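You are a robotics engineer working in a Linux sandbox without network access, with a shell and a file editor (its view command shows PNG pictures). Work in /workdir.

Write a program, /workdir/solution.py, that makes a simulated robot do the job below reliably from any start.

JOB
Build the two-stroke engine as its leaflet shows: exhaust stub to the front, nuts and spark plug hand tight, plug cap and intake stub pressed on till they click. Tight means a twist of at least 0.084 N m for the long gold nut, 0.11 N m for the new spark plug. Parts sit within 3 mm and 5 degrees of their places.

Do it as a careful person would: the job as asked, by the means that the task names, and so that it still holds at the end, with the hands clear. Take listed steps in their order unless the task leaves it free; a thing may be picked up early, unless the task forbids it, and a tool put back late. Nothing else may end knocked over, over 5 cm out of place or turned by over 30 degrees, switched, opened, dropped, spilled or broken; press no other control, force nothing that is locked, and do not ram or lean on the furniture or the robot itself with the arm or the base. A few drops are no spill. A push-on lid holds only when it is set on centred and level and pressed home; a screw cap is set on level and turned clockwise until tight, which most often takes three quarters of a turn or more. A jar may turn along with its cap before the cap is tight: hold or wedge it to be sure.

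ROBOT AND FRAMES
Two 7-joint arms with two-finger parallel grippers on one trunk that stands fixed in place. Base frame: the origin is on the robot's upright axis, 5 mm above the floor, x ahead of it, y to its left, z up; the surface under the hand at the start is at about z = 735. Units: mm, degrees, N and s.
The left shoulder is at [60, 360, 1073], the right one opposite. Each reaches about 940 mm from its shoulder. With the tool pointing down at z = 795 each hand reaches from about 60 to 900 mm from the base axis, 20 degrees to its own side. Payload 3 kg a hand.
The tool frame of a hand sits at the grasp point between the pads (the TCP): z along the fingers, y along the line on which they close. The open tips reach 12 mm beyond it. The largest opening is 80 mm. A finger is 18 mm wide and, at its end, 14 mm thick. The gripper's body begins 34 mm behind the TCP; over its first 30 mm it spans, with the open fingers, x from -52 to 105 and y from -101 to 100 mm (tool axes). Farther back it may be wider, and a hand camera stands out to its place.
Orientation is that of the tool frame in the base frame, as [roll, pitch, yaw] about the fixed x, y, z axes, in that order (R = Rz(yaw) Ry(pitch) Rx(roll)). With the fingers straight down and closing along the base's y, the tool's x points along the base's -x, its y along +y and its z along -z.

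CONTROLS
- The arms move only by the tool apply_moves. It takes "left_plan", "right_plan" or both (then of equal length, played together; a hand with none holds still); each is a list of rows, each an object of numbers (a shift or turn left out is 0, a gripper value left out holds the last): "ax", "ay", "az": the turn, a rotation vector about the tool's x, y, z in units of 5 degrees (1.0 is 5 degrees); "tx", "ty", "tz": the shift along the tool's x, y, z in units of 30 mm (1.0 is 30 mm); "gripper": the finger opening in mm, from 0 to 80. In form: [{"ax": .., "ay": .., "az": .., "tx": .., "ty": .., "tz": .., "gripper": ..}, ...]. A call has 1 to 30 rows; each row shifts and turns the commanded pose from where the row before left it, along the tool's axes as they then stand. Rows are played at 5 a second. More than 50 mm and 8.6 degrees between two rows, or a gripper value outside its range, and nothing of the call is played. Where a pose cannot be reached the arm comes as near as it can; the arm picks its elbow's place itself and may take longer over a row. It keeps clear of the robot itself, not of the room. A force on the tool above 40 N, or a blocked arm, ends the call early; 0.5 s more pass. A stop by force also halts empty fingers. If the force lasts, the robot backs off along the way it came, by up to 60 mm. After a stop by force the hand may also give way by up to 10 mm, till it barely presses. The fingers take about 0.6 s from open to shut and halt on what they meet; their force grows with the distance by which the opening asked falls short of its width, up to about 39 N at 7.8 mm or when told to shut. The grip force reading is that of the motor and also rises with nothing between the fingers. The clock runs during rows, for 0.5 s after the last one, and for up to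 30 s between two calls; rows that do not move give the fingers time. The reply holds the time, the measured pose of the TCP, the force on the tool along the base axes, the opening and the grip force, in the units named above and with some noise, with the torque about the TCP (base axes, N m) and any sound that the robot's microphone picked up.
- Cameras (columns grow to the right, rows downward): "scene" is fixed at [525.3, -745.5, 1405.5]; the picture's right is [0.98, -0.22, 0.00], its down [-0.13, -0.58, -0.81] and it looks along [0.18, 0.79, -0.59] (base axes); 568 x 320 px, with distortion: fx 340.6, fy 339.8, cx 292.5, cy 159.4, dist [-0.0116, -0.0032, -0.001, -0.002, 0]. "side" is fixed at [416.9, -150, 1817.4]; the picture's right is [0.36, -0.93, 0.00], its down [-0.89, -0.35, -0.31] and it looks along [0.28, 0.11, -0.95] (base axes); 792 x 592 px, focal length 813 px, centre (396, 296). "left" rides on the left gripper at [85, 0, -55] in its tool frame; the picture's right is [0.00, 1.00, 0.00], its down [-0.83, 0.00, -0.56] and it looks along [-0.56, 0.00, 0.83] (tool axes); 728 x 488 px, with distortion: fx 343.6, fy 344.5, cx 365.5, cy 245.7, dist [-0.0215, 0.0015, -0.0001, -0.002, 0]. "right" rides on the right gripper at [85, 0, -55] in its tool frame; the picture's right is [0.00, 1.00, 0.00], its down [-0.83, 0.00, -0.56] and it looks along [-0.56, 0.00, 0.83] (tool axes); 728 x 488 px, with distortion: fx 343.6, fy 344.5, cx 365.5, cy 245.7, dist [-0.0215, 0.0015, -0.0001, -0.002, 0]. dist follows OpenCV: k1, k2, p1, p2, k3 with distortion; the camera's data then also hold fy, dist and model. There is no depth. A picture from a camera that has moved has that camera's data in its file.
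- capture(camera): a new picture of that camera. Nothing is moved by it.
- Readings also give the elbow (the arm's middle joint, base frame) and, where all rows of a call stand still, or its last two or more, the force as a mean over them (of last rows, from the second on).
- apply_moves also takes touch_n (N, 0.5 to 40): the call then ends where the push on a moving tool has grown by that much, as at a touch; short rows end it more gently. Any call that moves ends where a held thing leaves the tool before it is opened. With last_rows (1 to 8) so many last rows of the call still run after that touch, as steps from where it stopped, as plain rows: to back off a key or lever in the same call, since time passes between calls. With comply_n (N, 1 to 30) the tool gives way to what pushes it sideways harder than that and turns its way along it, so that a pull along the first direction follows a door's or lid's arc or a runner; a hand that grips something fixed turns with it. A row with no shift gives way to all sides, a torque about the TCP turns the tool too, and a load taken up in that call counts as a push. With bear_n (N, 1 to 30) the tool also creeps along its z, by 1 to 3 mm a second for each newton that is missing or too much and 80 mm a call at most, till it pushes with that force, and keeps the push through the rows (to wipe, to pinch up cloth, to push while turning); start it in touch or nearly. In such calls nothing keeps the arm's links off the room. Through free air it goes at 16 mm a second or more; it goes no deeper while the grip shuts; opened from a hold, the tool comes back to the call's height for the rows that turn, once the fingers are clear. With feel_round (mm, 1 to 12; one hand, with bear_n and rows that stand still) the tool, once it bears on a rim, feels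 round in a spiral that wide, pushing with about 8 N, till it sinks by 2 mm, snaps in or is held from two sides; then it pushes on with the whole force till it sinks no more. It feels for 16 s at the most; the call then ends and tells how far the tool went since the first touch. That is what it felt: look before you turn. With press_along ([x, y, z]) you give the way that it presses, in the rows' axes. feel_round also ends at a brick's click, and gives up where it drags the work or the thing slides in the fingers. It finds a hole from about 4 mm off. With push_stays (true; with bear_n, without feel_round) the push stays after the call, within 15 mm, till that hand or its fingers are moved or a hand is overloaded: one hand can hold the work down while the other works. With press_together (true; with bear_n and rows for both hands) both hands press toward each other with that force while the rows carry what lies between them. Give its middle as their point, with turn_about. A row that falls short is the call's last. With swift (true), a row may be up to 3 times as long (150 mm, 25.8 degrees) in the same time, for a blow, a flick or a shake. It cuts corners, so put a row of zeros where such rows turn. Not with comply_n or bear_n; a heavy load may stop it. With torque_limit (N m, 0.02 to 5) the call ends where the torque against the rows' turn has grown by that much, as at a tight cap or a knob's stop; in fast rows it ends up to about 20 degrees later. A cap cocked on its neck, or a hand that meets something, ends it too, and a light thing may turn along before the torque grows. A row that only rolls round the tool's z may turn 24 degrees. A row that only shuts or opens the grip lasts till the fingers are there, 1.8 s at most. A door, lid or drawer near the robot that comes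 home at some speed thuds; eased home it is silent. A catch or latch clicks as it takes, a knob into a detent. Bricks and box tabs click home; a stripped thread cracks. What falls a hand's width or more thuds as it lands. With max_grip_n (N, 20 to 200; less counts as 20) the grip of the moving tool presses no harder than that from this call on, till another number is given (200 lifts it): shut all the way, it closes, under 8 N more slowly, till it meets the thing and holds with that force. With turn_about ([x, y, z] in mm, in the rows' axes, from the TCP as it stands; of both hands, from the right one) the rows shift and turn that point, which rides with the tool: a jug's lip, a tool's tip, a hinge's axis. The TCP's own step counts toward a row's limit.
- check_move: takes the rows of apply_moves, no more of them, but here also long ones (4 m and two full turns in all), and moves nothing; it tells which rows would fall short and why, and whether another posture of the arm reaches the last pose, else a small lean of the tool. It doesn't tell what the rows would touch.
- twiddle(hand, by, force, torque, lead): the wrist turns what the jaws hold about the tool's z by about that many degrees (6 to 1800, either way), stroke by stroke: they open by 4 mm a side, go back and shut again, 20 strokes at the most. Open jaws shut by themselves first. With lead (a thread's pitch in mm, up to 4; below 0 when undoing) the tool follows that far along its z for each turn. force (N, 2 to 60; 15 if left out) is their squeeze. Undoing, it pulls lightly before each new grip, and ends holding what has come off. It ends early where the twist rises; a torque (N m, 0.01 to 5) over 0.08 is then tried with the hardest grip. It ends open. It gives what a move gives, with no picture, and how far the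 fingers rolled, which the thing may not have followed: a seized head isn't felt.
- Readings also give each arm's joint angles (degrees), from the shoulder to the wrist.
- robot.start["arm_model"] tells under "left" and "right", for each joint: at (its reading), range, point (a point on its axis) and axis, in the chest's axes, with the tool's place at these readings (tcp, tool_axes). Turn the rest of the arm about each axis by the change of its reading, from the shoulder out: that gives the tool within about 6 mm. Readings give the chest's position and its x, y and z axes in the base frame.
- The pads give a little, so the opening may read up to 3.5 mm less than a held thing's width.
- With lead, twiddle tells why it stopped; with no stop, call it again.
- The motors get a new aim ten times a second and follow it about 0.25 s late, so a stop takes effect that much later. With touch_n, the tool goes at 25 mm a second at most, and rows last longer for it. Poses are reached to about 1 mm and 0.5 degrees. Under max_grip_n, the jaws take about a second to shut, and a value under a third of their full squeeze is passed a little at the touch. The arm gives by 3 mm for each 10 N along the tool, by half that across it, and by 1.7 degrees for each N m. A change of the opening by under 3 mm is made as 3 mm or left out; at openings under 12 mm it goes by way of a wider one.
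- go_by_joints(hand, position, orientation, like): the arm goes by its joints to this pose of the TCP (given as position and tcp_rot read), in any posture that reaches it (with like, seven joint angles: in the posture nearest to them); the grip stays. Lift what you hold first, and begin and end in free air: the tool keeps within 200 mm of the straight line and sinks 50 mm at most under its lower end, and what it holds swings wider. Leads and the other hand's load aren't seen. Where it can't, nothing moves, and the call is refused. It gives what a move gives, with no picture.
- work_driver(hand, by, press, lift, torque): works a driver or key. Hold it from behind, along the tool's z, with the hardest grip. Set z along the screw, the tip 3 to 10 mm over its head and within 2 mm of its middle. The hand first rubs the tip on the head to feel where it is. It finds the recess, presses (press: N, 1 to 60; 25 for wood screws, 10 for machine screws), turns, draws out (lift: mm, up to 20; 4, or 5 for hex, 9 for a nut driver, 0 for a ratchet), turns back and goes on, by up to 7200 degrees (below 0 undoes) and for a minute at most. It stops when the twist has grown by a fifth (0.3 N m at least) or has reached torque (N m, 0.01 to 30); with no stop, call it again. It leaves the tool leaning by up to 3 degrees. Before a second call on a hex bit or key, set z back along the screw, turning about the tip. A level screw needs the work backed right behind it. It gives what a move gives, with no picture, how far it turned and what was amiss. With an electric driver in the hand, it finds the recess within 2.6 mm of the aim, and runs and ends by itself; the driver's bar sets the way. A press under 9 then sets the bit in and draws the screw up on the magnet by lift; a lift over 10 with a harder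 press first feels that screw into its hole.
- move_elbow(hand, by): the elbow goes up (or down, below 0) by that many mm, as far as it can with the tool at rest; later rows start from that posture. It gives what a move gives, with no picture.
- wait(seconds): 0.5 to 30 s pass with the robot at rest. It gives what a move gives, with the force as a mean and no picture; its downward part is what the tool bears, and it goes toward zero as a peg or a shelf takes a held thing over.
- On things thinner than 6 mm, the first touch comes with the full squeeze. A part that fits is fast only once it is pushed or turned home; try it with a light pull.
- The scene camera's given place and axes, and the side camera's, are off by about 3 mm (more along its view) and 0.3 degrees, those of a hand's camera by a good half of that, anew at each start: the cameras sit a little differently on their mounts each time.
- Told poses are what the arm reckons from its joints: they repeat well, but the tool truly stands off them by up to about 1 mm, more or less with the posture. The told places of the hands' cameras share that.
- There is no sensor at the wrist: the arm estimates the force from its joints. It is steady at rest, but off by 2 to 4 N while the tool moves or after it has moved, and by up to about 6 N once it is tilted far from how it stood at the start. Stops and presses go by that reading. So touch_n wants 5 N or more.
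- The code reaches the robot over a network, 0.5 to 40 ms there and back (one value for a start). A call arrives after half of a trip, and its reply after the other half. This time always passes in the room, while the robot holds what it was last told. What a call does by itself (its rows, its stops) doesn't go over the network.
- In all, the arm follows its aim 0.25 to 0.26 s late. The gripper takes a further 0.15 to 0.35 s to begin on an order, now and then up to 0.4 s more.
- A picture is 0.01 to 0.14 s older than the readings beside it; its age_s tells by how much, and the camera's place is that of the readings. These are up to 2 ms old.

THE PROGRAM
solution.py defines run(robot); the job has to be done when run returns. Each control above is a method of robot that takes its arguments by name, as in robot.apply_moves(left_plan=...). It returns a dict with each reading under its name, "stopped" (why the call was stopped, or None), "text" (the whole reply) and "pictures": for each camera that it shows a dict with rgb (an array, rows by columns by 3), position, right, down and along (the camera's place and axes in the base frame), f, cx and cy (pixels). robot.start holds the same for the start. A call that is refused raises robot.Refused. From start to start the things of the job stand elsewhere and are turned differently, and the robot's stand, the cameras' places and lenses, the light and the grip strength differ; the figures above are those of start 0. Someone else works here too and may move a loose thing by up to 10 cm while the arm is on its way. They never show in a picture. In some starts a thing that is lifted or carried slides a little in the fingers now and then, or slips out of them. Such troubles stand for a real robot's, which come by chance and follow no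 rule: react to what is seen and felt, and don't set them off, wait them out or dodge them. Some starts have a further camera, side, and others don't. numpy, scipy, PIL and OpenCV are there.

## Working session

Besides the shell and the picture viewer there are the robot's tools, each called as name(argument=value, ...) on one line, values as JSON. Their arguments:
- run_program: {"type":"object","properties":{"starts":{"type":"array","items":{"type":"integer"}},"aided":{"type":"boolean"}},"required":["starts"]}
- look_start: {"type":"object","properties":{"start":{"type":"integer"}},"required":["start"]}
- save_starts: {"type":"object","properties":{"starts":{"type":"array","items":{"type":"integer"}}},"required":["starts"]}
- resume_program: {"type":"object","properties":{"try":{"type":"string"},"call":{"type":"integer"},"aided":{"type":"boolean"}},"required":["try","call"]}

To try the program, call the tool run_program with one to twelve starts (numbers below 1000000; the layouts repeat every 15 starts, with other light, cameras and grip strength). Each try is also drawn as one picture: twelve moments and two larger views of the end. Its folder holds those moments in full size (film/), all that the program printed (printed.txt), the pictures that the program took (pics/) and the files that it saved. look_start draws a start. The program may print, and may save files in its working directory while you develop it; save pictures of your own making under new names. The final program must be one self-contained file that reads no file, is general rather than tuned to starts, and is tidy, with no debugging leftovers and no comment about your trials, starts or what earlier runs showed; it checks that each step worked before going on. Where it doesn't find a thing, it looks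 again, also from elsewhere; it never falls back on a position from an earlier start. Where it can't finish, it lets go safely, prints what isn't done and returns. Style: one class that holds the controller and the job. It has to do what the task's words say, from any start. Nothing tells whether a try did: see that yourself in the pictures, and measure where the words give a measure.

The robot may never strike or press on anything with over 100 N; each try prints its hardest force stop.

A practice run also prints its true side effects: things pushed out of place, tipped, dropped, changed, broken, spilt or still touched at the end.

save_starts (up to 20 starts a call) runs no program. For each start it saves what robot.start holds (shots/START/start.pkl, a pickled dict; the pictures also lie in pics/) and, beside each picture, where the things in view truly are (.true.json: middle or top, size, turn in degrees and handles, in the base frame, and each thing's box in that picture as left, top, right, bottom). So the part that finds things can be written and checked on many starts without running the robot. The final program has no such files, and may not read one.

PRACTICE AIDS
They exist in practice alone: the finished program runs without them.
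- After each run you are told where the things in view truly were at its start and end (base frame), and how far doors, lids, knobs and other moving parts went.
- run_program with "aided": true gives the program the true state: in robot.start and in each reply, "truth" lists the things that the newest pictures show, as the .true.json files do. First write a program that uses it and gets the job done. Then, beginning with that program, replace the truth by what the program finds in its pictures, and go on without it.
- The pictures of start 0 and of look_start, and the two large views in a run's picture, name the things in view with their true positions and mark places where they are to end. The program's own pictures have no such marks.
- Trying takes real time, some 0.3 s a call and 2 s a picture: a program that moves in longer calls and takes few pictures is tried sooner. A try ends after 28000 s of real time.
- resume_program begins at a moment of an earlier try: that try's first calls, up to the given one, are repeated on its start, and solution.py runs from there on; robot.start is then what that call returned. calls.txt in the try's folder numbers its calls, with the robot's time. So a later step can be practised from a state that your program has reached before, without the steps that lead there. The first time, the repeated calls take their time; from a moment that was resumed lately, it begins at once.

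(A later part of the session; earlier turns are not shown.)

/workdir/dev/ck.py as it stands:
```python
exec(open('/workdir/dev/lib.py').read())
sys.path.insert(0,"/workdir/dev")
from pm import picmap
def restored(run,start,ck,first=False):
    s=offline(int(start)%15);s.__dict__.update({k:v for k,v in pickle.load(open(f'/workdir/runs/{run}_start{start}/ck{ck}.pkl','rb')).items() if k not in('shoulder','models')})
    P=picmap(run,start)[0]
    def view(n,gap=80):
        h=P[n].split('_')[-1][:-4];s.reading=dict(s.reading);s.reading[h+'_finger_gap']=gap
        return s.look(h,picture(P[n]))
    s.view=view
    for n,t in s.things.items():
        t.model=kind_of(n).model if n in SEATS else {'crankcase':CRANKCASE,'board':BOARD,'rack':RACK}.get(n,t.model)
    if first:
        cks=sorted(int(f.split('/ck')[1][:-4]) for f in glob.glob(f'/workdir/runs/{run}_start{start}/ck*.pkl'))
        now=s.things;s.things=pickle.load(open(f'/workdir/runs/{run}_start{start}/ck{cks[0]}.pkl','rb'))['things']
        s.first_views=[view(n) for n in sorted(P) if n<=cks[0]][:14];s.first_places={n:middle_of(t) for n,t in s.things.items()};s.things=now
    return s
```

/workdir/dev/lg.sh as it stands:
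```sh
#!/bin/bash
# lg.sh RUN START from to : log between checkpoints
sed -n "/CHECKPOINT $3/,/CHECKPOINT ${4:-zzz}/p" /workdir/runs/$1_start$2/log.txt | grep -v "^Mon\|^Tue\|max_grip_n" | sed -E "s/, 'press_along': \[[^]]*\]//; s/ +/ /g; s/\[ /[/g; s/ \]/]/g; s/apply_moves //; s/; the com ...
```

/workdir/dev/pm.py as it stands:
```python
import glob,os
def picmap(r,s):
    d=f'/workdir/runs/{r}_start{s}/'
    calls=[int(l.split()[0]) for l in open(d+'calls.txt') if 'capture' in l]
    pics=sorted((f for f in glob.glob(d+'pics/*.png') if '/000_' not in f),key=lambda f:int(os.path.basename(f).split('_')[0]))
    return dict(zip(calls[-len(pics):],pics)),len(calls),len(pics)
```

```bash
cd /workdir; cat src/55_survey.py src/60_plan.py
```

```text
    def sight(self, hand, point, heading, pitch, distance):
        """The tool pose that has a point in the middle of the hand's picture."""
        camera = self.camera_in_tool[hand]
        return pose(*point, heading) @ DOWN @ twist(turn=(0, pitch, 0)) @ twist(-carry(camera, UP * distance))

    def look_from(self, hand, frame):
        frame = self.within_reach(hand, frame)
        lift = self.lift_needed(self.terrain(), hand, frame, [80], AMPLE) + 18
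        self.make_way_for(hand)
        self.travel(hand, self.within_reach(hand, raised(frame, max(0.0, lift))), gap=80)
        return self.look(hand)

    def look_at(self, point, distance, count, but=None):
        """Pictures of a point from several sides, by the hand that gets them most easily."""
        terrain, choices = self.terrain(but), []
        in_the_open = height_at(terrain(0), point) < point[2] + 40
        for hand in HANDS:
            frames = np.array([self.sight(hand, point, heading, pitch, distance * farther) for farther in (1, 1.5)
                               for heading in range(0, 360, 20) for pitch in (20, 5, -10, -25)])
            frames = frames[np.isfinite(self.strain(hand, frames)) & (frames[:, 2, 3] > self.bench + min(distance - 100, 90))]
            rays = (frames @ self.camera_in_tool[hand])[:, :3, 3] - point
            lines = point + np.linspace(0.12, 1, 60)[:, None, None] * rays
            cost = (self.strain(hand, frames) / 2 + 4 * norm(rays, axis=1) / distance - 4 * unit(rays)[:, 2]
                    + norm(frames[:, :3, 0] - self.tool(hand)[:3, 0], axis=1) / 2
                    + 6 * in_the_open * (height_at(terrain(NEAR), lines) > lines[..., 2]).any(0)
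                    + np.clip(self.lift_needed(terrain, hand, frames, [80], AMPLE) + 18, 0, 60) / 6)
            total, chosen = norm(self.tool(hand)[:3, 3] - point) / 250, []
            for _ in range(count * (len(frames) > 0)):
                best = cost.argmin()
                total += cost[best]
                chosen.append(frames[best])
                cost = cost + 10 * np.maximum(0, 0.6 - norm(unit(rays) - unit(rays[best]), axis=1))
            choices += [(total, hand, chosen)] * bool(chosen)
        _, hand, chosen = min(choices, key=lambda choice: choice[0], default=(0, None, []))
        return [self.look_from(hand, frame) for frame in chosen]

    def tour(self, hand):
        """Pictures of one hand's half of the bench, and of the crankcase from several sides."""
        side, case = SIDE[hand], self.things["crankcase"].frame[:3, 3]
        stops = [((-130, 300 * side - 60, 0), 0, 18, 340), ((-130, 60 * side - 60, 0), 20, 18, 340),
                 ((0, 0, 110), -10, -20, 250), ((0, 0, 110), 85, -15, 250),
                 ((130, 80 * side - 60, 0), 130, 34, 380), ((130, 330 * side - 60, 0), 140, 34, 340),
                 ((0, 300 * side - 60, 0), 80, 10, 320)]
        return [self.look_from(hand, self.sight(hand, case + offset, -side * heading, pitch, distance))
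                for offset, heading, pitch, distance in stops]

    # ---- finding things

    def register(self, name, thing, views=()):
        thing.names, self.things[name] = (name,), thing
        self.missing.pop(name, None)
        for view in views:
            view.blockers = [entry for entry in view.blockers if entry[0] != name] + [(name, thing.model, thing.frame)]

    def find_crankcase(self, views):
        found, frames = [], [pose(0, 0, self.bench, yaw) for yaw in range(-135, -44, 3)]
        for view in views:
            for _, frame in sightings(CRANKCASE, frames, [view], (700, 0), (300, 550), 3.5, 3):
                found.append(guess(CRANKCASE, frame, [10, 10, 10, 0.003, 0.003, 5]))
                fit(found[-1:], [view], (8, 4, 2))
        return max((case for case in found if case.score > 0.68 and case.seen > 200), key=evidence_for, default=None)

    def find_fixture(self, name, views):
        """Find a holder or the leaflet near its usual place. A holder that was pushed has taken its parts along."""
        (model, lean, place, reaches), case = FIXTURES[name], self.things["crankcase"].frame
        frames = [pose(0, 0, self.bench, yaw_of(case) + yaw) @ lean for yaw in range(-39, 40, 3)]
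        for view in views:
            view.blockers = [entry for entry in view.blockers if entry[0] != name]
        found = [resting(model, frame, [20, 20, 1, 0.003, 0.003, 5])
                 for _, frame in sightings(model, frames, views, carry(case, place)[:2], (220, 220), 2.5, 5)]
        for thing in found:
            fit([thing], views, reaches)
        if not (best := max((thing for thing in found if thing.score > 0.5), key=merit_of, default=None)):
            return
        for part, (holder, place) in HOLDERS.items():
            if holder == name and {part, name} <= set(self.things):
                on_holder = inverse(self.things[name].frame) @ self.things[part].frame
                if norm(on_holder[:3, 3] - place) < 5:
                    self.things[part].frame = best.frame @ on_holder
        self.register(name, best, views)

    def match(self, name, frame, views, reaches=(5, 3, 2), sink=0.1, lean=LEVEL):
        """The named part, fitted to the views from a frame on, which may be off by about sink mm and lean degrees."""
        part = kind_of(name)
        spin = 0.01 if part.period == ROUND and abs(frame[2, 2]) > 0.999 else 4
        thing = resting(part.model, frame, [4, 4, sink, lean, lean, spin], (name,))
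        fit([thing], best_views(views, thing, 8 if part.model is BARREL else 4), reaches)
        thing.frame = raised(thing.frame, max(0.0, self.bench - carry(thing.frame, part.model.skin)[:, 2].min()))
        return thing

    def best_twin(self, name, thing, views):
        """Of the turns of a fitted part that look much alike, the one that the views bear out best."""
        return max((self.match(name, thing.frame @ twin, views, (5, 3, 2), *thing.slack[2:4])
                    for twin in kind_of(name).twins), key=evidence_for)

    def ground_for(self, name):
        """The map of what a part may come to rest on. A heavy one knocks loose parts away."""
        loose = set(SEATS) - set(self.fitted) if name in ("barrel", "head") else {name}
        return terrain_of([thing for other, thing in self.things.items() if other not in loose], self.bench)(0)

    def level_fits(self, name, views, centre, half):
        """Fits of the named part where it would rest level on the bench or on a known thing."""
        part, heights = kind_of(name), self.ground_for(name)
        tops = self.terrain(but="leaflet")(0)[::5, ::5]
        known_edges = KDTree(np.vstack([carry(thing.frame, thing.model.points) for thing in self.things.values()]))
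        cell = float(np.clip(part.model.radius / 18, 1.0, 2.5))

        def plausible(frame):
            nearby = shifted(frame, [(x, y, 0) for x in (-2, 2) for y in (-2, 2)])
            on_known_edges = np.mean(known_edges.query(carry(frame, part.model.points))[0] < 3)
            return np.abs(depth_in(heights, nearby, part.model.skin)).min() < 1.5 and on_known_edges < 0.6

        for rests, level in product(part.rests[:1 if part.face else None], np.unique(tops)):
            places = 5 * np.argwhere(tops == level) + MAP_CORNER
            places = places[(np.abs(places - centre) <= half).all(1)]
            if len(places) < 30:
                continue
            low, high = places.min(0), places.max(0)
            seen = sightings(part.model, raised(rests, level), views, (low + high) / 2, (high - low) / 2, cell, 40)
            for frame in [frame for score, frame in seen if score > 0.17 and plausible(frame)][:6]:
                thing = self.match(name, frame, views)
                yield self.best_twin(name, thing, views) if part.period >= 180 and thing.score > PRESENT else thing

    def odd_fits(self, name, views, oddness, centre, half, count):
        """Fits of a part that may lie anyhow, at so many of the places where something unknown shows."""
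        part, heights = kind_of(name), self.ground_for(name)
        model, chance = part.model, np.random.default_rng(0)
        points = chance.permutation(model.skin)[:150]
        grid = centre + np.dstack(np.mgrid[-half[0]:half[0]:2, -half[1]:half[1]:2])
        ground = cv2.GaussianBlur(oddness(np.dstack([grid, height_at(heights, grid) + 4])), (0, 0), model.radius / 4)
        ground -= 0.8 * cv2.GaussianBlur(ground, (0, 0), model.radius)
        peaks = (ground == cv2.dilate(ground, np.ones((9, 9)))) & (ground > 0.07)

        def tossed(frames, leans, scatter):
            steps = chance.normal(0, scatter, (len(frames), 6)) * np.r_[[model.radius / 4] * 3, 1, 1, 8]
            steps[:, 3:5] *= 2 * leans[:, None]
            frames = shifted(frames @ twist(model.middle), steps[:, :3])
            frames[:, :3, :3] = Rotation.from_rotvec(steps[:, 3:], degrees=True).as_matrix() @ frames[:, :3, :3]
            frames = frames @ twist(-model.middle)
            frames = raised(frames, depth_in(heights, frames, points))
            return frames, oddness(placed(frames, points)).mean(1)

        def judged(frame, lean):
            return rescored(self.match(name, frame, views, (8, 4, 2), 0.3 + lean / 3, lean), oddness)

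        for place in grid[peaks][np.argsort(-ground[peaks])[:count]]:
            frames = np.vstack([chance.choice(rests, 4800 // len(part.rests)) for rests in part.rests])
            leans = chance.choice([LEVEL, ASLANT], len(frames))
            frames, rates = tossed(shifted(frames, (*place, 0) - placed(frames, [model.middle])[:, 0]), leans, 1)
            best = np.argsort(-rates)[:60]
            frames, rates, leans = frames[best], rates[best], leans[best]
            for scatter in np.geomspace(0.6, 0.15, 60):
                trials, rated = tossed(frames, leans, scatter)
                frames[rated > rates], rates = trials[rated > rates], np.maximum(rated, rates)
            yield rescored(self.best_twin(name, max(map(judged, frames, leans), key=merit_of), views), oddness)

    def fits_round(self, name, thing, views):
        """Fits of a part from many starts round a rough one: lying as that one does, or in any way that it can rest."""
        part, heights, chance = kind_of(name), self.ground_for(name), np.random.default_rng(0)
        middle, scatter = middle_of(thing), [part.model.radius / 2] * 2 + [0, 25]
        for *shift, yaw in chance.normal(0, np.linspace(0, scatter, 200)):
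            start = pose(*middle + shift, yaw) @ shifted(thing.frame, -middle)
            yield self.match(name, start, views, (6, 3, 2), *thing.slack[2:4])
            for rest in map(chance.choice, part.rests):
                start = shifted(rest, middle + shift - carry(rest, part.model.middle))
                yield self.match(name, raised(start, depth_in(heights, start, part.model.skin)), views, (6, 3, 2))

    def unclaimed(self, name, fits):
        """Those fits of a part that lie neither on another loose part nor on what stood there from the first."""
        others = [thing for other, thing in self.things.items() if other in SEATS and other not in [name, *self.fitted]]
        for thing in fits:
            middle, radius = middle_of(thing), thing.model.radius
            if norm(middle - self.first_places.get(name, middle)) > radius:
                if merit_of(self.match(name, thing.frame, self.first_views, (2,))) > max(0.3, thing.score - 0.25):
                    continue
            if all(norm(middle - middle_of(other)) > min(radius, other.model.radius) / 2 for other in others):
                yield thing

    def likeliest(self, name, fits, views, centre, half, count):
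        """The best few of some fits of a part and of those at whatever else stands out round a place."""
        oddness = oddness_in(views, name)
        fits = [rescored(thing, oddness) for thing in fits]
        fits += self.odd_fits(name, views, oddness, centre, half, 2 * count - 1)
        return [thing for thing in best_apart(self.unclaimed(name, fits), count) if thing.score > LIKELY]

    def spot(self, name, views, centre, half):
        """Find a part round a place, by a sure fit or else by a closer look. Tells whether it is found."""
        doubtful = []
        for thing in self.unclaimed(name, self.level_fits(name, views, centre, half)):
            if thing.score > SURE and thing.seen > len(thing.model.points) and abs(thing.frame[2, 2]) > 0.9999:
                self.register(name, thing, views)
                return True
            doubtful.append(thing)
        best, seen_in = Record(score=0.0), views
        for thing in self.likeliest(name, doubtful, views, centre, half, 4):
            if best.score > SURE + 0.1:
                break
            middle, reach = middle_of(thing), thing.model.radius + 15
            closer = self.look_at(middle, min(95 + 2 * reach, 190), 2)
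            for again in self.likeliest(name, self.fits_round(name, thing, closer), closer, middle[:2], [reach] * 2, 1):
                best, seen_in = (again, closer) if again.score > best.score else (best, seen_in)
        if best.score > FOUND - 0.05:
            self.register(name, self.best_twin(name, best, seen_in + views) if best.model is BARREL else best, views)
        return name in self.things

    def on_its_holder(self, name, views):
        """Find a part at the place that the kit has for it. Tells whether it is there."""
        holder, place = HOLDERS.get(name, (None, None))
        if holder in self.things:
            thing = self.match(name, self.things[holder].frame @ pose(*place), views)
            if LIKELY < thing.score <= FOUND:
                thing = self.match(name, thing.expected, self.look_at(middle_of(thing), 190, 2))
            if thing.score > FOUND and thing.seen > len(thing.model.points) / 2:
                self.register(name, thing, views)
        return name in self.things

    def search(self, name):
        """Find a part that is not where it was: round that place first, then on the whole bench."""
        place, case = self.missing[name], self.things["crankcase"].frame[:2, 3]
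        if place is not None:
            if self.spot(name, self.look_at(np.append(place[:2], self.bench), 330, 3), place[:2], (190, 190)):
                return
        views = self.tour("left") + self.tour("right")
        if name in HOLDERS:
            self.find_fixture(HOLDERS[name][0], views)
        if not (self.on_its_holder(name, views) or self.spot(name, views, case - (50, 50), (400, 600))):
            raise Setback("it could not be found")

    def survey(self):
        """Find the crankcase, true up the hand cameras on it, and find all the rest round it."""
        views = [self.look(hand, self.robot.start["pictures"][hand]) for hand in HANDS]
        case = self.find_crankcase(views)
        for hand, out in product(HANDS, (150, 400)):
            high = pose(480, out * SIDE[hand], self.bench + 390) @ DOWN
            case = case or self.find_crankcase([self.look_from(hand, high)])
        if case is None:
            raise Setback("the crankcase could not be found")
        self.register("crankcase", case, views)
        self.bench = case.frame[2, 3]
        self.register("leaflet", guess(BEHIND_CRANKCASE, case.frame, np.ones(6)))
        views += self.tour("left") + self.tour("right")
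        mounts = [self.mounts[hand] for hand in HANDS]
        fit([case], views, (12, 7, 4), mounts)
        self.bench = case.frame[2, 3]
        for view in views:
            view.blockers = view.blockers[:1] + [("crankcase", CRANKCASE, case.frame)]
        for name in FIXTURES:
            self.find_fixture(name, views)
        fit([self.things[name] for name in ("crankcase", "board", "rack") if name in self.things],
            views, (3, 2, 2), mounts + [view.sway for view in views])
        self.bench = case.frame[2, 3]
        self.missing = dict.fromkeys(SEATS)
        strays = [name for name in SEATS if not self.on_its_holder(name, views)]
        for name in sorted(strays, key=lambda name: -kind_of(name).model.radius):
            self.spot(name, views, case.frame[:2, 3] - (0, 50), (350, 520))
        self.first_views, self.first_places = views, {name: middle_of(thing) for name, thing in self.things.items()}

    # ---- planning

    def crowding(self, terrain, hand, tools, gaps):
        """How far tool poses have to rise to be clear, and a cost for how close they then still are."""
        lifts = np.maximum(0.0, self.lift_needed(terrain, hand, tools, gaps))
        near = self.overlaps(terrain, hand, raised(tools, lifts), gaps[-1:], ROOMY)
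        return lifts, np.clip(near[:2].max(0), 0, 8) / 5 + 5 * (near[2] > -4)

    def best_taking(self, terrain, hand, part, frame, grip):
        """The easiest way to get a grip on a part at a frame: its cost, the part's like frame, and the tool in it."""
        likes = frame @ part.likes
        cost = self.strain(hand, raised(likes @ grip.taking, [[0], [50]])).max(0)
        likes, cost = likes[np.isfinite(cost)], cost[np.isfinite(cost)]
        if not len(likes):
            return Record(cost=np.inf)
        tools = likes @ grip.taking
        lifts, crowded = self.crowding(terrain, hand, tools, [grip.width, grip.opening])
        bite = bite_of(carry(inverse(grip.frame), grip.zone) - lifts[:, None, None] * tools[:, None, 2, :3])
        cost = np.where(bite < 0.4, np.inf, cost + crowded + 5 * np.maximum(0, 1 - bite) + self.dislike(part, tools))
        best = cost.argmin()
        return Record(cost=cost[best], hand=hand, grip=grip, like=likes[best], cramped=crowded[best] >= 5,
                      low=bool(part.face and lifts[best] > 0), swivel=0.0, toll=0,
                      tool=inverse(likes[best]) @ raised(tools[best], lifts[best]))

    def dislike(self, part, tools):
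        """A cost for tool poses that are much like those that have failed, or that lean to pick up a flat gasket."""
        cost = sum(6 * (norm((tools - failed) * [25, 25, 25, 1], axis=(1, 2)) < 15) for failed in self.shunned)
        leaning = np.minimum(angle_between(tools[:, :3, 2], -UP), 14) * (tools[:, 2, 3] < self.bench + 16)
        return cost + leaning * (part.grips is GASKET_GRIPS)

    def best_setting(self, terrain, hand, goal, hold, width):
        """The easiest of a goal's frames for a part with the tool at `hold` in it, and how far it has to fall."""
        cost = self.strain(hand, raised(goal.frames @ hold, [[0], [goal.depth + 20]])).max(0)
        frames, cost = goal.frames[np.isfinite(cost)], cost[np.isfinite(cost)]
        if not len(frames):
            return Record(cost=np.inf)
        drops, crowded = self.crowding(terrain, hand, raised(frames @ hold, goal.least_drop), [width, width + 8])
        drops += goal.least_drop
        cost = np.where(drops > goal.drop, np.inf, cost + crowded + 2 * drops / (goal.drop + 4))
        best = cost.argmin()
        return Record(cost=cost[best], frame=frames[best], drop=drops[best], mouth=max(goal.depth, drops[best]))

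    def plan(self, name, frame, goal=None, terrain=None, grips=None):
        """The hand and grip that bring a part from a frame to a goal most easily, or None."""
        part, best = kind_of(name), Record(cost=np.inf)
        terrain = terrain or self.terrain(but=name)
        for grip, hand in product(sorted(grips or part.grips, key=cost_of), HANDS):
            if grip.cost >= best.cost:
                break
            if grip.risk and goal and goal.base:
                continue
            way = self.best_taking(terrain, hand, part, frame, grip)
            way.cost += grip.cost
            if goal and way.cost < best.cost:
                way.cost += self.best_setting(terrain, hand, goal, grip.frame, grip.width).cost
            best = min(best, way, key=cost_of)
        return best if np.isfinite(best.cost) else None

    def rate_variations(self, terrain, clearance, hand, part, frame, grip, trials, thinning=1):
        """Costs of variations (pitch, roll, yaw, offset, swivel) of a grip, mostly by the room that they leave."""
        tools, aside, swivels = np.tile(np.eye(4), (len(trials), 1, 1)), trials[:, 4], trials[:, 6]
        tools[:, :3, :3] = Rotation.from_euler("ZXY", trials[:, 2::-1] * [-1, 1, 1], degrees=True).as_matrix()
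        tools = frame @ grip.spot @ DOWN @ tools @ shifted(inverse(PAD_SPOT), -trials[:, 3:6])
        arm, arriving = self.posture(hand, tools, swivels), self.posture(hand, tools)
        cost, faults = self.effort(hand, arm, UTMOST)
        zones = [carry(frame, grip.zone + grip.spot[:3, 1] * side * grip.width * (grip.play < 45)) for side in (0.5, -0.5)]
        bite = np.min([bite_of((zone - tools[:, None, :3, 3]) @ tools[:, :3, :3]) for zone in zones], 0)
        cost += 2 * norm(trials[:, [1, 3, 4, 6]] / [10, 5, 9, 40], axis=1) ** 2 + 20 * np.maximum(0, 1 - bite) ** 2
        finger = fingers_at(2).skin
        finger = finger[finger[:, 1] > 0][::thinning] - (0, 1, 0)
        digs = [depth_in(terrain(TIGHT), shifted(tools, side * gap / 2 * tools[:, :3, 1]), finger * [1, side, 1]) + 0.7
                for side in (1, -1) for gap in (grip.width, np.minimum(80, grip.opening + 2 * abs(aside[:, None])))]
        room = np.min([clearance(link, points[::thinning]) - depth for link, points, depth in (
            (tools, PALM, PALM_DEPTH), (tools, FLANGES[hand], ARM_DEPTH),
            (arm.wrist, WRIST, ARM_DEPTH), (arm.forearm, FOREARM, ARM_DEPTH))], 0)
        faults += np.maximum(0, [np.abs(arm.turn + wrap(arriving.turn - arm.turn)) - UTMOST.turn, 5 * (bite < 0.3),
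                                 np.abs(aside * tools[:, 2, 1]) - 2.5, np.max(digs, 0), 2 - room]).sum(0)
        cost = cost / 2 + np.interp(room, (2, 4, 6, 8, 11, 15), (20, 13, 8, 4, 1.5, 0))
        return np.where(faults > 0, NO_WAY + faults + cost / 10, cost) + self.dislike(part, tools)

    def cramped_ways(self, name, frame, terrain):
        """Ways to a part that the usual grips hardly get at, bred from very many hand poses."""
        part, clearance, ways = kind_of(name), clearance_round(terrain(0), frame[:3, 3]), []
        likes = frame @ part.half_turns
        likes = likes[likes[:, 2, 2] > likes[:, 2, 2].max() - 1]
        for hand, like, grip in product(HANDS, likes, [grip for grip in part.grips if grip.plain]):
            limits = np.array([18 if part.model is BARREL else 60 if like[2, 2] > 0.9 else 180,
                               25 if part.model.radius < 35 else 8, grip.play,
                               6, 33 if part.model.radius < 15 and grip.play > 45 else 2, 5, 80])
            rate = partial(self.rate_variations, terrain, clearance, hand, part, like, grip)
            cost, (pitch, roll, yaw, *offset, swivel) = best_bred(rate, limits, self.chance)
            opening = min(80, grip.opening + 2 * abs(offset[1]))
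            like, spot = (like @ pose(yaw=yaw), grip.spot) if grip.play > 45 else (like, grip.spot @ pose(yaw=yaw))
            varied = grip_at(grip.width, grip.zone, spot, opening, 0.0, pitch, roll, offset)
            if cost + 5 < NO_WAY:
                ways.append(Record(cost=cost + 5 + grip.cost, hand=hand, grip=varied, like=like, cramped=True,
                                   low=bool(part.face and like[2, 2] > 0.9), swivel=swivel, toll=0, tool=varied.taking))
        return ways

    def next_way(self, name, seat, terrain):
        """The easiest way for a part to its seat, or else to a place on the bench that helps; or None."""
        frame, best, cramped = self.things[name].frame, Record(cost=np.inf), None
        unavoidable = seat and min(grip.cost + self.best_setting(terrain, hand, seat, grip.frame, grip.width).cost
                                   for grip in kind_of(name).grips if grip.cost < 4 for hand in HANDS)
        for detour, goal in enumerate([seat] + self.way_stations(name)):
            toll = DETOUR * (detour + 2 * (detour >= self.stages.get(name, np.inf)))
            if not goal or best.cost < toll + 3:
                continue
            ways = [way for way in [self.plan(name, frame, goal, terrain)] if way]
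            if detour and min([best.cost - toll] + [way.cost for way in ways]) > 8:
                cramped = self.cramped_ways(name, frame, terrain) if cramped is None else cramped
                ways += [Record(**vars(way)) for way in cramped
                         if np.isfinite(self.best_setting(terrain, way.hand, goal, way.grip.frame, way.grip.width).cost)]
            for way in ways:
                way.cost, way.detour, way.toll = way.cost + (toll or -min(unavoidable, 20)), detour, toll
            best = min([best] + ways, key=cost_of)
        return best if np.isfinite(best.cost) else None

    def in_the_way(self, name):
        """The loose parts that keep the hands from a part."""
        loose = [other for other in SEATS if other in self.things and other not in self.fitted and other != name]
        fixed = [thing for other, thing in self.things.items() if other not in loose and other != name]
        way = self.next_way(name, None, terrain_of(fixed, self.bench))
        return [other for other in loose if way and self.lift_needed(
            terrain_of([self.things[other]], 0), way.hand, way.like @ way.tool, [way.grip.opening]) > 0]

    def seat_of(self, name):
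        """The goal for a part on the engine. A gasket is let go before the palm gets between the studs."""
        part = kind_of(name)
        seat, depth = self.things[part.base].frame @ pose(*SEATS[name], part.seat), part.mouth - part.seat
        return Record(frames=seat @ part.seat_turns, depth=depth, drop=part.drop, base=part.base,
                      least_drop=max(0.0, depth - 36) if part.face else 0.0)

    def way_stations(self, name):
        """Goals on the bench, the best first: upright, ready to be stood up, lying, tipped out, and anyhow."""
        part = kind_of(name)
        fallen = np.array([turn @ rests[0] @ half for rests in part.rests[1:] for turn in turns(45)
                           for half in part.half_turns]).reshape(-1, 4, 4)
        lying = fallen[fallen[:, 2, 2] > -0.9]
        ready = lying[lying[:, 0, 2] < -0.6]
        if part.model is BARREL:        # on an edge of its foot, from where it tips upright by itself
            ready = grounded(BARREL, np.vstack(turns(45)[:, None] @ twist(turn=(0, 42, 0)) @ turns(90)))
        choices = (turns(30), 4), (ready, 4), (lying, 4), (lying, 28), (fallen, 4)
        return [self.free_spots(name, frames, drop) for frames, drop in choices if len(frames)]

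    def free_spots(self, name, rests, drop):
        """A goal on the bench in front of the crankcase, well away from other things."""
        room = cv2.distanceTransform(np.uint8(self.terrain(but=name)(0) < self.bench + 1), cv2.DIST_L2, 3)
        spots = carry(self.things["crankcase"].frame, list(product(range(-160, 281, 20), (-135, -160, -185), [0])))
        space = np.minimum(height_at(room, spots), kind_of(name).model.radius + 70)
        spots = spots[space > space.max() - 8]
        frames = shifted(rests, spots[::1 + len(spots) // 6, None]).reshape(-1, 4, 4)
        return Record(frames=frames, depth=0.0, drop=drop, base=None, least_drop=0.0)
```

```bash
cd /workdir; cat runs/037_start212/printed.txt | cut -c1-200 | tail -30; echo; cat runs/037_start214/printed.txt | cut -c1-200 | tail -30; grep CHECKPOINT runs/037_start214/log.txt; grep CHECKPOINT runs/037_start212/log.txt
```

```text
The long gold nut: it slipped out of the fingers.
The long gold nut: no hand can get at it.
The long gold nut: no hand can get at it.
The long gold nut: no hand can get at it.
The long gold nut: no hand can get at it.
The long gold nut: no hand can get at it.
The long gold nut: no hand can get at it.
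The long gold nut: no hand can get at it.
The long gold nut: no hand can get at it.
FAILED Setback('no hand can get at it')
fitted 10

The dowel: the hand could not get at it.
The dowel: the hand could not get at it.
The dowel: the hand could not get at it.
The dowel: the hand could not get at it.
The dowel: the hand could not get at it.
The dowel: it was not quite where it had been seen.
The dowel: it was not quite where it had been seen.
The dowel: the hand could not get at it.
The dowel: it was not quite where it had been seen.
FAILED Setback('it was not quite where it had been seen')
fitted 1
CHECKPOINT survey call 109 clock 273.0
CHECKPOINT dowel 1 call 109 clock 273.0
CHECKPOINT dowel 2 call 156 clock 351.5
CHECKPOINT survey call 62 clock 128.5
CHECKPOINT dowel 1 call 62 clock 128.5
CHECKPOINT dowel 2 call 140 clock 285.7
CHECKPOINT green call 186 clock 353.9
CHECKPOINT barrel call 221 clock 400.0
CHECKPOINT copper call 257 clock 450.7
CHECKPOINT head call 283 clock 487.4
CHECKPOINT washer 1 call 310 clock 521.1
CHECKPOINT washer 2 call 343 clock 567.0
CHECKPOINT washer 3 call 374 clock 602.6
CHECKPOINT washer 4 call 401 clock 634.3
CHECKPOINT nut 1 call 432 clock 671.4
CHECKPOINT search call 451 clock 703.2
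```

```bash
cd /workdir; W=190 dev/lg.sh 037 212 "nut 1" | head -70
```

```text
CHECKPOINT nut 1 call 432 clock 671.4
PLAN nut 1 left c1 det0 tilt 0 grip 0 w13 yaw 78 turn -19 span 684 open 25 0s
 #434 joints right [-8. -34. -13. 135. -8. 78. -3.] [-0. 0. 0. -0. 0. -0. -0.]
 #435 joints right [-25. -33. -0. 135. 0. 78. -10.] [1. 0. -1. -0. -0. -0. 0.]
 at [658.05 -117.72 751.32] yaw -133.70 tilt 0.00 score 0.93 n 450 
 hold #448 [-0.35 -0.58 -17.42] r[-0.04 0.16 -29.99] 0.90/90 firm 12.5
 #450 left {} p[588.9, 15.6, 915.8] F[1.8, 0.0, -0.8] gap 0.0/31.5 heard: thud | row 9: the held thing left the tool
 LOSE #451 nut 1 [588.9 15.7 915.9] []
PRINT The long gold nut: it slipped out of the fingers.
CHECKPOINT search call 451 clock 703.2
 spot #467 nut 1 [630.8 54.46 745.84] yaw 114.52 tilt 0.06 score 0.88 n 336
 TRUE []
PLAN nut 1 None 19s
PLAN nut 1 None 19s
PRINT The long gold nut: no hand can get at it.
PLAN nut 1 None 18s
PLAN nut 1 None 19s
PRINT The long gold nut: no hand can get at it.
PLAN nut 1 None 20s
PLAN nut 1 None 19s
PRINT The long gold nut: no hand can get at it.
PLAN nut 1 None 20s
PLAN nut 1 None 19s
PRINT The long gold nut: no hand can get at it.
PLAN nut 1 None 19s
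PLAN nut 1 None 19s
PRINT The long gold nut: no hand can get at it.
PLAN nut 1 None 19s
PLAN nut 1 None 19s
PRINT The long gold nut: no hand can get at it.
PLAN nut 1 None 18s
PLAN nut 1 None 18s
PRINT The long gold nut: no hand can get at it.
PLAN nut 1 None 18s
PLAN nut 1 None 19s
PRINT The long gold nut: no hand can get at it.
Traceback (most recent call last):
 File "solution.py", line 2070, in run
 for n in ONLY or list(SEATS)[:UPTO]: s.install(n)
 ~~~~~~~~~^^^
 File "solution.py", line 2049, in _install
 return EngineBuilder.install(s, n)
 ~~~~~~~~~~~~~~~~~~~~~^^^^^^
 File "solution.py", line 1960, in install
 self.persist(self.place, name)
 ~~~~~~~~~~~~^^^^^^^^^^^^^^^^^^
 File "solution.py", line 1953, in persist
 return step(name)
 File "solution.py", line 1885, in place
 if not any(self.bring(name, seat) for _ in range(5)):
 ~~~^^^^^^^^^^^^^^^^^^^^^^^^^^^^^^^^^^^^^^^^^^
 File "solution.py", line 1885, in <genexpr>
 if not any(self.bring(name, seat) for _ in range(5)):
 ~~~~~~~~~~^^^^^^^^^^^^
 File "solution.py", line 1865, in bring
 raise Setback("no hand can get at it")
<run_path>.Setback: no hand can get at it

PRINT FAILED Setback(no hand can get at it)
 #469 joints left [11. -39. -28. 135. -17. 81. 6.] [-1. 0. 1. -0. 0. -0. -0.]
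 #470 joints left [-7. -35. -14. 135. -8. 79. -3.] [-0. 0. 0. -0. -0. -0. 0.]
 #471 joints left [-25. -34. -0. 135. 0. 78. -11.] [1. 0. -1. -0. -1. 0. 1.]
PRINT fitted 10
```

```bash
cd /workdir; W=190 dev/lg.sh 037 214 "dowel 2" | head -120
```

```text
CHECKPOINT dowel 2 call 156 clock 351.5
PLAN dowel 2 left c15 det0 tilt 54 grip 35 w10.5 yaw -55 turn 115 span 711 open 20 1s
 #165 left {touch_n: 7} p[870.6, 466.5, 776.3] F[-1.0, 1.2, -0.2] gap 20.4/0.2 left hand out of reach, approached as far as the arm can: row 3 (row 3: the arm is stretched; short by 6.0 mm a
PRINT The dowel: the hand could not get at it.
PLAN dowel 2 left c15 det0 tilt 31 grip 62 w10.5 yaw 96 turn -71 span 705 open 20 72s
PLAN dowel 2 left c16 det2 tilt 28 grip 90 w15 yaw -168 turn 60 span 667 open 25 66s
 #174 left {touch_n: 7} p[875.6, 460.7, 777.6] F[-0.6, 0.6, 3.1] gap 20.4/0.0 row 11: TOUCH
PRINT The dowel: the hand could not get at it.
PLAN dowel 2 left c9 det0 tilt 42 grip 24 w10.5 yaw -89 turn 99 span 709 open 20 0s
 #183 left {touch_n: 7} p[872.6, 464.4, 783.2] F[-0.9, 0.5, 0.6] gap 20.4/0.0 left hand out of reach, approached as far as the arm can: row 2 (row 2: the arm is stretched; short by 6.0 mm an
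PRINT The dowel: the hand could not get at it.
PLAN dowel 2 left c14 det0 tilt 23 grip 62 w10.5 yaw -89 turn 113 span 682 open 20 1s
 #190 left {touch_n: 7} p[875.8, 458.3, 775.9] F[1.9, 1.1, 1.5] gap 20.4/0.0 row 5: TOUCH
PRINT The dowel: the hand could not get at it.
PLAN dowel 2 left c10 det0 tilt 19 grip 45 w10.5 yaw 65 turn -91 span 702 open 20 1s
 #198 left {touch_n: 7} p[872.6, 464.7, 777.6] F[0.6, 0.0, 0.6] gap 20.4/0.0 row 5: TOUCH
PRINT The dowel: the hand could not get at it.
PLAN dowel 2 left c13 det0 tilt 27 grip 35 w10.5 yaw -132 turn 61 span 698 open 20 1s
 #200 joints left [-18. 59. 13. 69. 10. 34. -131.] [-1. 0. 1. -0. -2. -0. 1.]
 #201 joints left [-9. 59. -0. 68. 27. 36. -139.] [-1. 0. 2. -0. -2. -0. 1.]
PRINT The dowel: it was not quite where it had been seen.
PLAN dowel 2 left c8 det0 tilt 22 grip 24 w10.5 yaw 125 turn -35 span 712 open 20 0s
PRINT The dowel: it was not quite where it had been seen.
PLAN dowel 2 left c14 det0 tilt 23 grip 45 w10.5 yaw -123 turn 75 span 695 open 20 1s
 #215 left {touch_n: 7} p[869.1, 463.1, 799.4] F[-1.3, 0.8, -0.2] gap 20.4/0.1 left hand out of reach, approached as far as the arm can: row 8 (row 8: the arm is stretched; short by 5.0 mm a
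PRINT The dowel: the hand could not get at it.
PLAN dowel 2 left c19 det0 tilt 24 grip 54 w10.5 yaw 44 turn -121 span 693 open 20 68s
PLAN dowel 2 left c20 det2 tilt 21 grip 77 w10.5 yaw -112 turn 114 span 678 open 21 CRAMPED swivel 2 71s
 #218 joints left [-22. 62. 19. 65. 4. 41. -154.] [-1. 0. 1. -0. -1. -0. 1.]
 #219 joints left [-16. 60. 9. 64. 16. 42. -159.] [-0. -0. 0. 0. -1. -0. 0.]
 #220 joints left [-9. 60. -1. 64. 28. 44. -165.] [-2. -0. 4. 1. -4. -1. 2.]
PRINT The dowel: it was not quite where it had been seen.
Traceback (most recent call last):
 File "solution.py", line 2070, in run
 for n in ONLY or list(SEATS)[:UPTO]: s.install(n)
 ~~~~~~~~~^^^
 File "solution.py", line 2049, in _install
 return EngineBuilder.install(s, n)
 ~~~~~~~~~~~~~~~~~~~~~^^^^^^
 File "solution.py", line 1960, in install
 self.persist(self.place, name)
 ~~~~~~~~~~~~^^^^^^^^^^^^^^^^^^
 File "solution.py", line 1953, in persist
 return step(name)
 File "solution.py", line 1885, in place
 if not any(self.bring(name, seat) for _ in range(5)):
 ~~~^^^^^^^^^^^^^^^^^^^^^^^^^^^^^^^^^^^^^^^^^^
 File "solution.py", line 1885, in <genexpr>
 if not any(self.bring(name, seat) for _ in range(5)):
 ~~~~~~~~~~^^^^^^^^^^^^
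 File "solution.py", line 1866, in bring
 self.take(name, way)
 ~~~~~~~~~^^^^^^^^^^^
 File "solution.py", line 1656, in take
 view = self.approach(name, way)
 File "solution.py", line 2023, in new
 t0 = time.process_time(); r = old(s, *a, **k); s.dt = time.process_time() - t0
 ~~~^^^^^^^^^^^^
 File "solution.py", line 1641, in approach
 raise Setback("it was not quite where it had been seen")
<run_path>.Setback: it was not quite where it had been seen

PRINT FAILED Setback(it was not quite where it had been seen)
 #224 joints left [-1. -36. -19. 135. -11. 80. 1.] [0. -0. -0. 0. -0. 0. 0.]
 #225 joints left [-13. -34. -9. 135. -5. 79. -5.] [-0. 0. 0. -0. 0. 0. -0.]
 #226 joints left [-25. -33. 0. 135. -0. 78. -10.] [2. 0. -1. -0. -1. 0. 1.]
PRINT fitted 1
```

```bash
cd /workdir; cat dev/f0.py; cat dev/devmix.py; cat dev/j1.py
```

```text
exec(open('/workdir/dev/ck.py').read())
def falls(*runs):
    F=[]
    for run in runs:
      for d in sorted(glob.glob(f'/workdir/runs/{run}_start*')):
        st=d.split('start')[1];P=sorted(picmap(run,st)[0])
        for l in open(d+'/log.txt'):
            if m:=re.match(r'CHECKPOINT search (.*) call (\d+)',l):
                ck=int(m[2]);f=Record(run=run,st=st,name=m[1],ck=ck,far=[c for c in P if c>ck][:3],close=[],true=None,id=f'{m[1].split()[0]} {run[1:]}:{st}:{ck}',found=None);F.append(f)
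            if m:=re.match(r'FALLEN .* true (.*) found (\[.*?\]|None)',l):
                T=eval(m[1]);f.true=T[0] if T else None;f.found=None if m[2]=='None' else np.array(m[2][1:-1].split(),float)
            if m:=re.match(r'CLOSE #(\d+)',l): f.close=[c for c in P if f.far[-1]<c<=int(m[1])][-2:]
    return F
def around(v,p,r,size=150,text='',things=()):
    c=project(v,np.array(p,float));k=size/2/(r*v.focal[0]/carry(inverse(v.told),p)[2])
    M=np.array([[-k,0,size/2+k*c[0]],[0,-k,size/2+k*c[1]]]);im=cv2.warpAffine(v.rgb[...,::-1].copy(),M,(size,size),flags=cv2.INTER_CUBIC);im=(255*(im/255.)**.75).astype(np.uint8)
    for t in things:
        if m:=find_edges(v,t,2):
            for q,o in zip(m.pixels,np.abs(edge_terms(m,.8)[0])<.8): cv2.circle(im,tuple(np.round((M@[*q,1])*8).astype(int)),5,(0,255,0) if o else (255,0,255),-1,cv2.LINE_AA,3)
    cv2.putText(im,text,(2,11),0,.38,(0,255,255),1);return im

import pickle, time, json, os, traceback
np.set_printoptions(precision=2, suppress=True, linewidth=200)
_LOG = open('log.txt', 'w', buffering=1)
def log(*a): print(*a, file=_LOG)
def fs(f): return f'{f[:3,3]} r{rotvec(f)}'
def show(t): return f'{t.frame[:3,3]} yaw {yaw_of(t.frame):.2f} tilt {tilt_of(t.frame):.2f} score {t.score:.2f} n {t.seen}'
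class Dev(EngineBuilder):
    ncall = 0; truth = (); verbose = True
    def call(self, control, **a):
        r = super().call(control, **a); self.ncall += 1
        if r.get('truth'): self.truth = r['truth']
        if control == 'capture': self.pic = r['text'].strip(); return r
        h = a.get('hand') or ('left' if 'left_plan' in a else 'right')
        ex = [t[:330] for t in r['text'].split('\n') if not t.startswith(('left_', 'right_', 'clock', 'chest', 'right joints', 'left joints', 'stops so far', 'hardest press'))]
        opt = {k: v for k, v in a.items() if not k.endswith('_plan') and k not in ('hand', 'position', 'orientation', 'like')}
        if control == 'go_by_joints': log(f'  #{self.ncall} joints {h}', np.round(a['like']), np.round(np.array(r[h + '_joint angles']) - a['like']))
        if ex or (self.verbose and opt and list(opt)!=['touch_n']):
            log(f'  #{self.ncall} {control} {h} {opt} p{r.get(h+"_position")} F{r.get(h+"_force")} gap {r.get(h+"_finger_gap")}/{r.get(h+"_finger_force")}', ' | '.join(ex).replace("the force on the tool changed by as much as was asked; the commanded pose now lies on the row's line, as far along as the tool got", 'TOUCH'))
        return r
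    def tr(self, word):
        return [(t['centre'], t['yaw'], t['tilt']) for t in self.truth if word in t['name']]
    def save(self, tag):
        log(f'CHECKPOINT {tag} call {self.ncall} clock {self.reading["clock"]}')
        pickle.dump({k: v for k, v in self.__dict__.items() if k not in ('robot', 'reading', 'first_views')}, open(f'ck{self.ncall}.pkl', 'wb'))
    def restore(self, path):
        self.__dict__.update(pickle.load(open(path, 'rb')))
        for n, t in self.things.items(): t.model = kind_of(n).model if n in SEATS else t.model

def wrapm(name, after):
    old = getattr(EngineBuilder, name)
    def new(s, *a, **k):
        t0 = time.process_time(); r = old(s, *a, **k); s.dt = time.process_time() - t0
        after(s, r, *a, **k); return r
    setattr(Dev, name, new)
def rel(s, f): return fs(inverse(s.things['crankcase'].frame) @ f)
def ttilt(f): return f'{np.degrees(np.arccos(min(1,-f[2,2]))):.0f}'
def real_wrist(s, w):
    return f"turn err {SIDE[w.hand] * (s.reading[w.hand + '_joint angles'][6] + 45) - s.posture(w.hand, s.tool(w.hand), w.swivel).turn:.1f}"
def dway(s, r, n):
    f = r.like @ r.tool; a = s.posture(r.hand, f, r.swivel)
    return f'{r.hand} c{r.cost:.0f} det{r.detour} tilt {ttilt(f)} grip {ttilt(r.grip.frame)} w{r.grip.width} yaw {yaw_of(f):.0f} turn {a.turn:.0f} span {a.span:.0f} open {r.grip.opening:.0f}' + f' CRAMPED swivel {r.swivel:.0f}' * bool(r.cramped)
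wrapm('next_way', lambda s, r, n, *a, **k: log('PLAN', n, r and dway(s, r, n), f'{s.dt:.0f}s'))
wrapm('approach', lambda s, r, n, w: log(' at', show(s.things[n]), real_wrist(s, w) if w.cost > 8 else ''))
wrapm('check_hold', lambda s, r: log(f' hold #{s.ncall}', fs(DOWN @ s.load().frame), f'{s.load().score:.2f}/{s.load().seen}', 'firm' if s.load().slack[0] < .05 else 'LOOSE', s.gap(s.hand)))
wrapm('line_up', lambda s, r, *a: log(' line_up', r and (rel(s, r.frame), f'drop {r.drop:.1f}')))
wrapm('lower', lambda s, r, f, hs, e: log(f' lower {r} {e:.1f}', fs(inverse(f) @ s.tool(s.hand) @ s.load().frame)))
wrapm('on_guide', lambda s, r, n, v, *a, **k: log(f' guide #{s.ncall} h {r.height:.1f}', rel(s, r.frame), f'{r.score:.2f}/{r.seen}'))
wrapm('ring_shows', lambda s, r, n, v: log(f' ring #{s.ncall}', r, colour_of(v, s.seat_of(n).frames[0], kind_of(n).face, n), s.colours[n], colour_of(v, raised(s.things['head'].frame, 23.7), 10.5, n) if 'head' in s.fitted else ''))
wrapm('work_in', lambda s, r, n: log(' worked', [(round(c[2] - s.bench - 7.5, 1), t) for c, _, t in s.tr('dowel')]))
wrapm('spot', lambda s, r, n, *a, **k: True and log(f' spot #{s.ncall}', n, r and show(s.things[n])))
wrapm('survey', lambda s, r: s.save('survey'))
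_print = print
def print(*a, **k):
    _print(*a, **k)
    if 'file' not in k: log('PRINT', *a)
def _install(s, n):
    s.save(n); log(time.ctime())
    return EngineBuilder.install(s, n)
Dev.install = _install
def _lose(s, n, *a):
    log(f' LOSE #{s.ncall}', n, a[0], s.tr(kind_of(n).label.split()[-1])); EngineBuilder.lose(s, n, *a)
Dev.lose = _lose
def _search(s, n):
    s.nsearch = getattr(s, 'nsearch', 0)
    if s.nsearch >= 2: raise RuntimeError('search failed twice')
    s.save('search')
    try: EngineBuilder.search(s, n)
    except Setback: s.nsearch += 1; raise
    finally: log(' TRUE', s.tr(kind_of(n).label.split()[-1]))
Dev.search = _search
def run(robot):
    s = Dev(robot)
    try:
        if RESUME:
            s.restore(RESUME)
            for n in list(SEATS)[len(s.fitted):UPTO]: s.install(n)
        else:
            s.read_start(); s.survey(); s.clear_the_engine()
            for n in ONLY or list(SEATS)[:UPTO]: s.install(n)
    except Exception as e: log(traceback.format_exc()); print('FAILED', repr(e))
    for h in HANDS: s.park(h)
    print('fitted', len(s.fitted))
```

```bash
cd /workdir; sed -n '1,/CHECKPOINT dowel 2/p' runs/037_start214/log.txt | grep -v joints | cut -c1-200; ls runs/037_start214 runs/037_start214/film; cat dev/ck.py
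```

```text
 spot #54 barrel [449.33  63.26 741.17] yaw -67.25 tilt 0.06 score 0.89 n 4897
 spot #54 head [751.06 223.39 740.44] yaw 166.96 tilt 0.00 score 0.92 n 2634
 spot #54 reed [779.73 -26.14 740.44] yaw 92.22 tilt 0.01 score 0.93 n 792
 spot #69 dowel 1 [ 597.29 -367.34  740.85] yaw -4.48 tilt 0.00 score 0.90 n 195
 spot #109 dowel 2 [877.94 451.67 749.85] yaw -159.82 tilt 89.70 score 0.61 n 199
CHECKPOINT survey call 109 clock 273.0
CHECKPOINT dowel 1 call 109 clock 273.0
Mon Jan  4 15:50:40 2027
PLAN dowel 1 right c1 det0 tilt 0 grip 0 w10.5 yaw -169 turn -34 span 463 open 20 0s
 at [ 597.43 -367.21  740.16] yaw 10.52 tilt 0.00 score 0.79 n 312 
  #119 apply_moves right {'max_grip_n': 200} p[597.3, -367.2, 756.1] F[-0.5, -0.3, 0.8] gap 9.6/35.1 
 hold #122 [  0.17  -0.02 -15.94] r[ 0.   -0.08 -0.  ] 0.76/54 firm 9.6
 hold #127 [  0.18  -0.12 -15.94] r[ 0.   -0.09 -0.  ] 0.84/54 firm 9.6
 hold #137 [  0.18  -0.08 -15.94] r[ 0.   -0.09  0.  ] 0.79/54 firm 9.6
 line_up ('[27.5  28.31 87.05] r[  0.    -0.01 134.99]', 'drop 60.6')
 lower True 101.0 [-0.03  0.   61.58] r[-0.1  -0.19 -0.28]
 guide #143 h 4.3 [27.77 27.23 91.8 ] r[-1.74  0.88 -0.  ] 0.79/92
 at [687.35  19.21 827.93] yaw -86.01 tilt 0.00 score 0.79 n 92 turn err -6.1
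  #151 apply_moves right {'max_grip_n': 200} p[687.5, 14.2, 849.1] F[0.0, 0.9, 0.7] gap 9.2/35.2 
  #153 apply_moves right {'bear_n': 12, 'press_along': [-0.8821268660176678, 0.0032882565462253877, 0.4710004029921139]} p[688.3, 14.3, 846.4] F[-3.2, -0.9, 12.3] gap 9.2/35.2 
 worked []
CHECKPOINT dowel 2 call 156 clock 351.5
runs/037_start214:
calls.txt
ck109.pkl
ck156.pkl
film
film.png
log.txt
pics
printed.txt
solution.py

runs/037_start214/film:
00_0s.png
01_19s.png
02_39s.png
03_60s.png
04_83s.png
05_133s.png
06_208s.png
07_258s.png
08_307s.png
09_365s.png
10_450s.png
11_541s.png
exec(open('/workdir/dev/lib.py').read())
sys.path.insert(0,"/workdir/dev")
from pm import picmap
def restored(run,start,ck,first=False):
    s=offline(int(start)%15);s.__dict__.update({k:v for k,v in pickle.load(open(f'/workdir/runs/{run}_start{start}/ck{ck}.pkl','rb')).items() if k not in('shoulder','models')})
    P=picmap(run,start)[0]
    def view(n,gap=80):
        h=P[n].split('_')[-1][:-4];s.reading=dict(s.reading);s.reading[h+'_finger_gap']=gap
        return s.look(h,picture(P[n]))
    s.view=view
    for n,t in s.things.items():
        t.model=kind_of(n).model if n in SEATS else {'crankcase':CRANKCASE,'board':BOARD,'rack':RACK}.get(n,t.model)
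    if first:
        cks=sorted(int(f.split('/ck')[1][:-4]) for f in glob.glob(f'/workdir/runs/{run}_start{start}/ck*.pkl'))
        now=s.things;s.things=pickle.load(open(f'/workdir/runs/{run}_start{start}/ck{cks[0]}.pkl','rb'))['things']
        s.first_views=[view(n) for n in sorted(P) if n<=cks[0]][:14];s.first_places={n:middle_of(t) for n,t in s.things.items()};s.things=now
    return s
```

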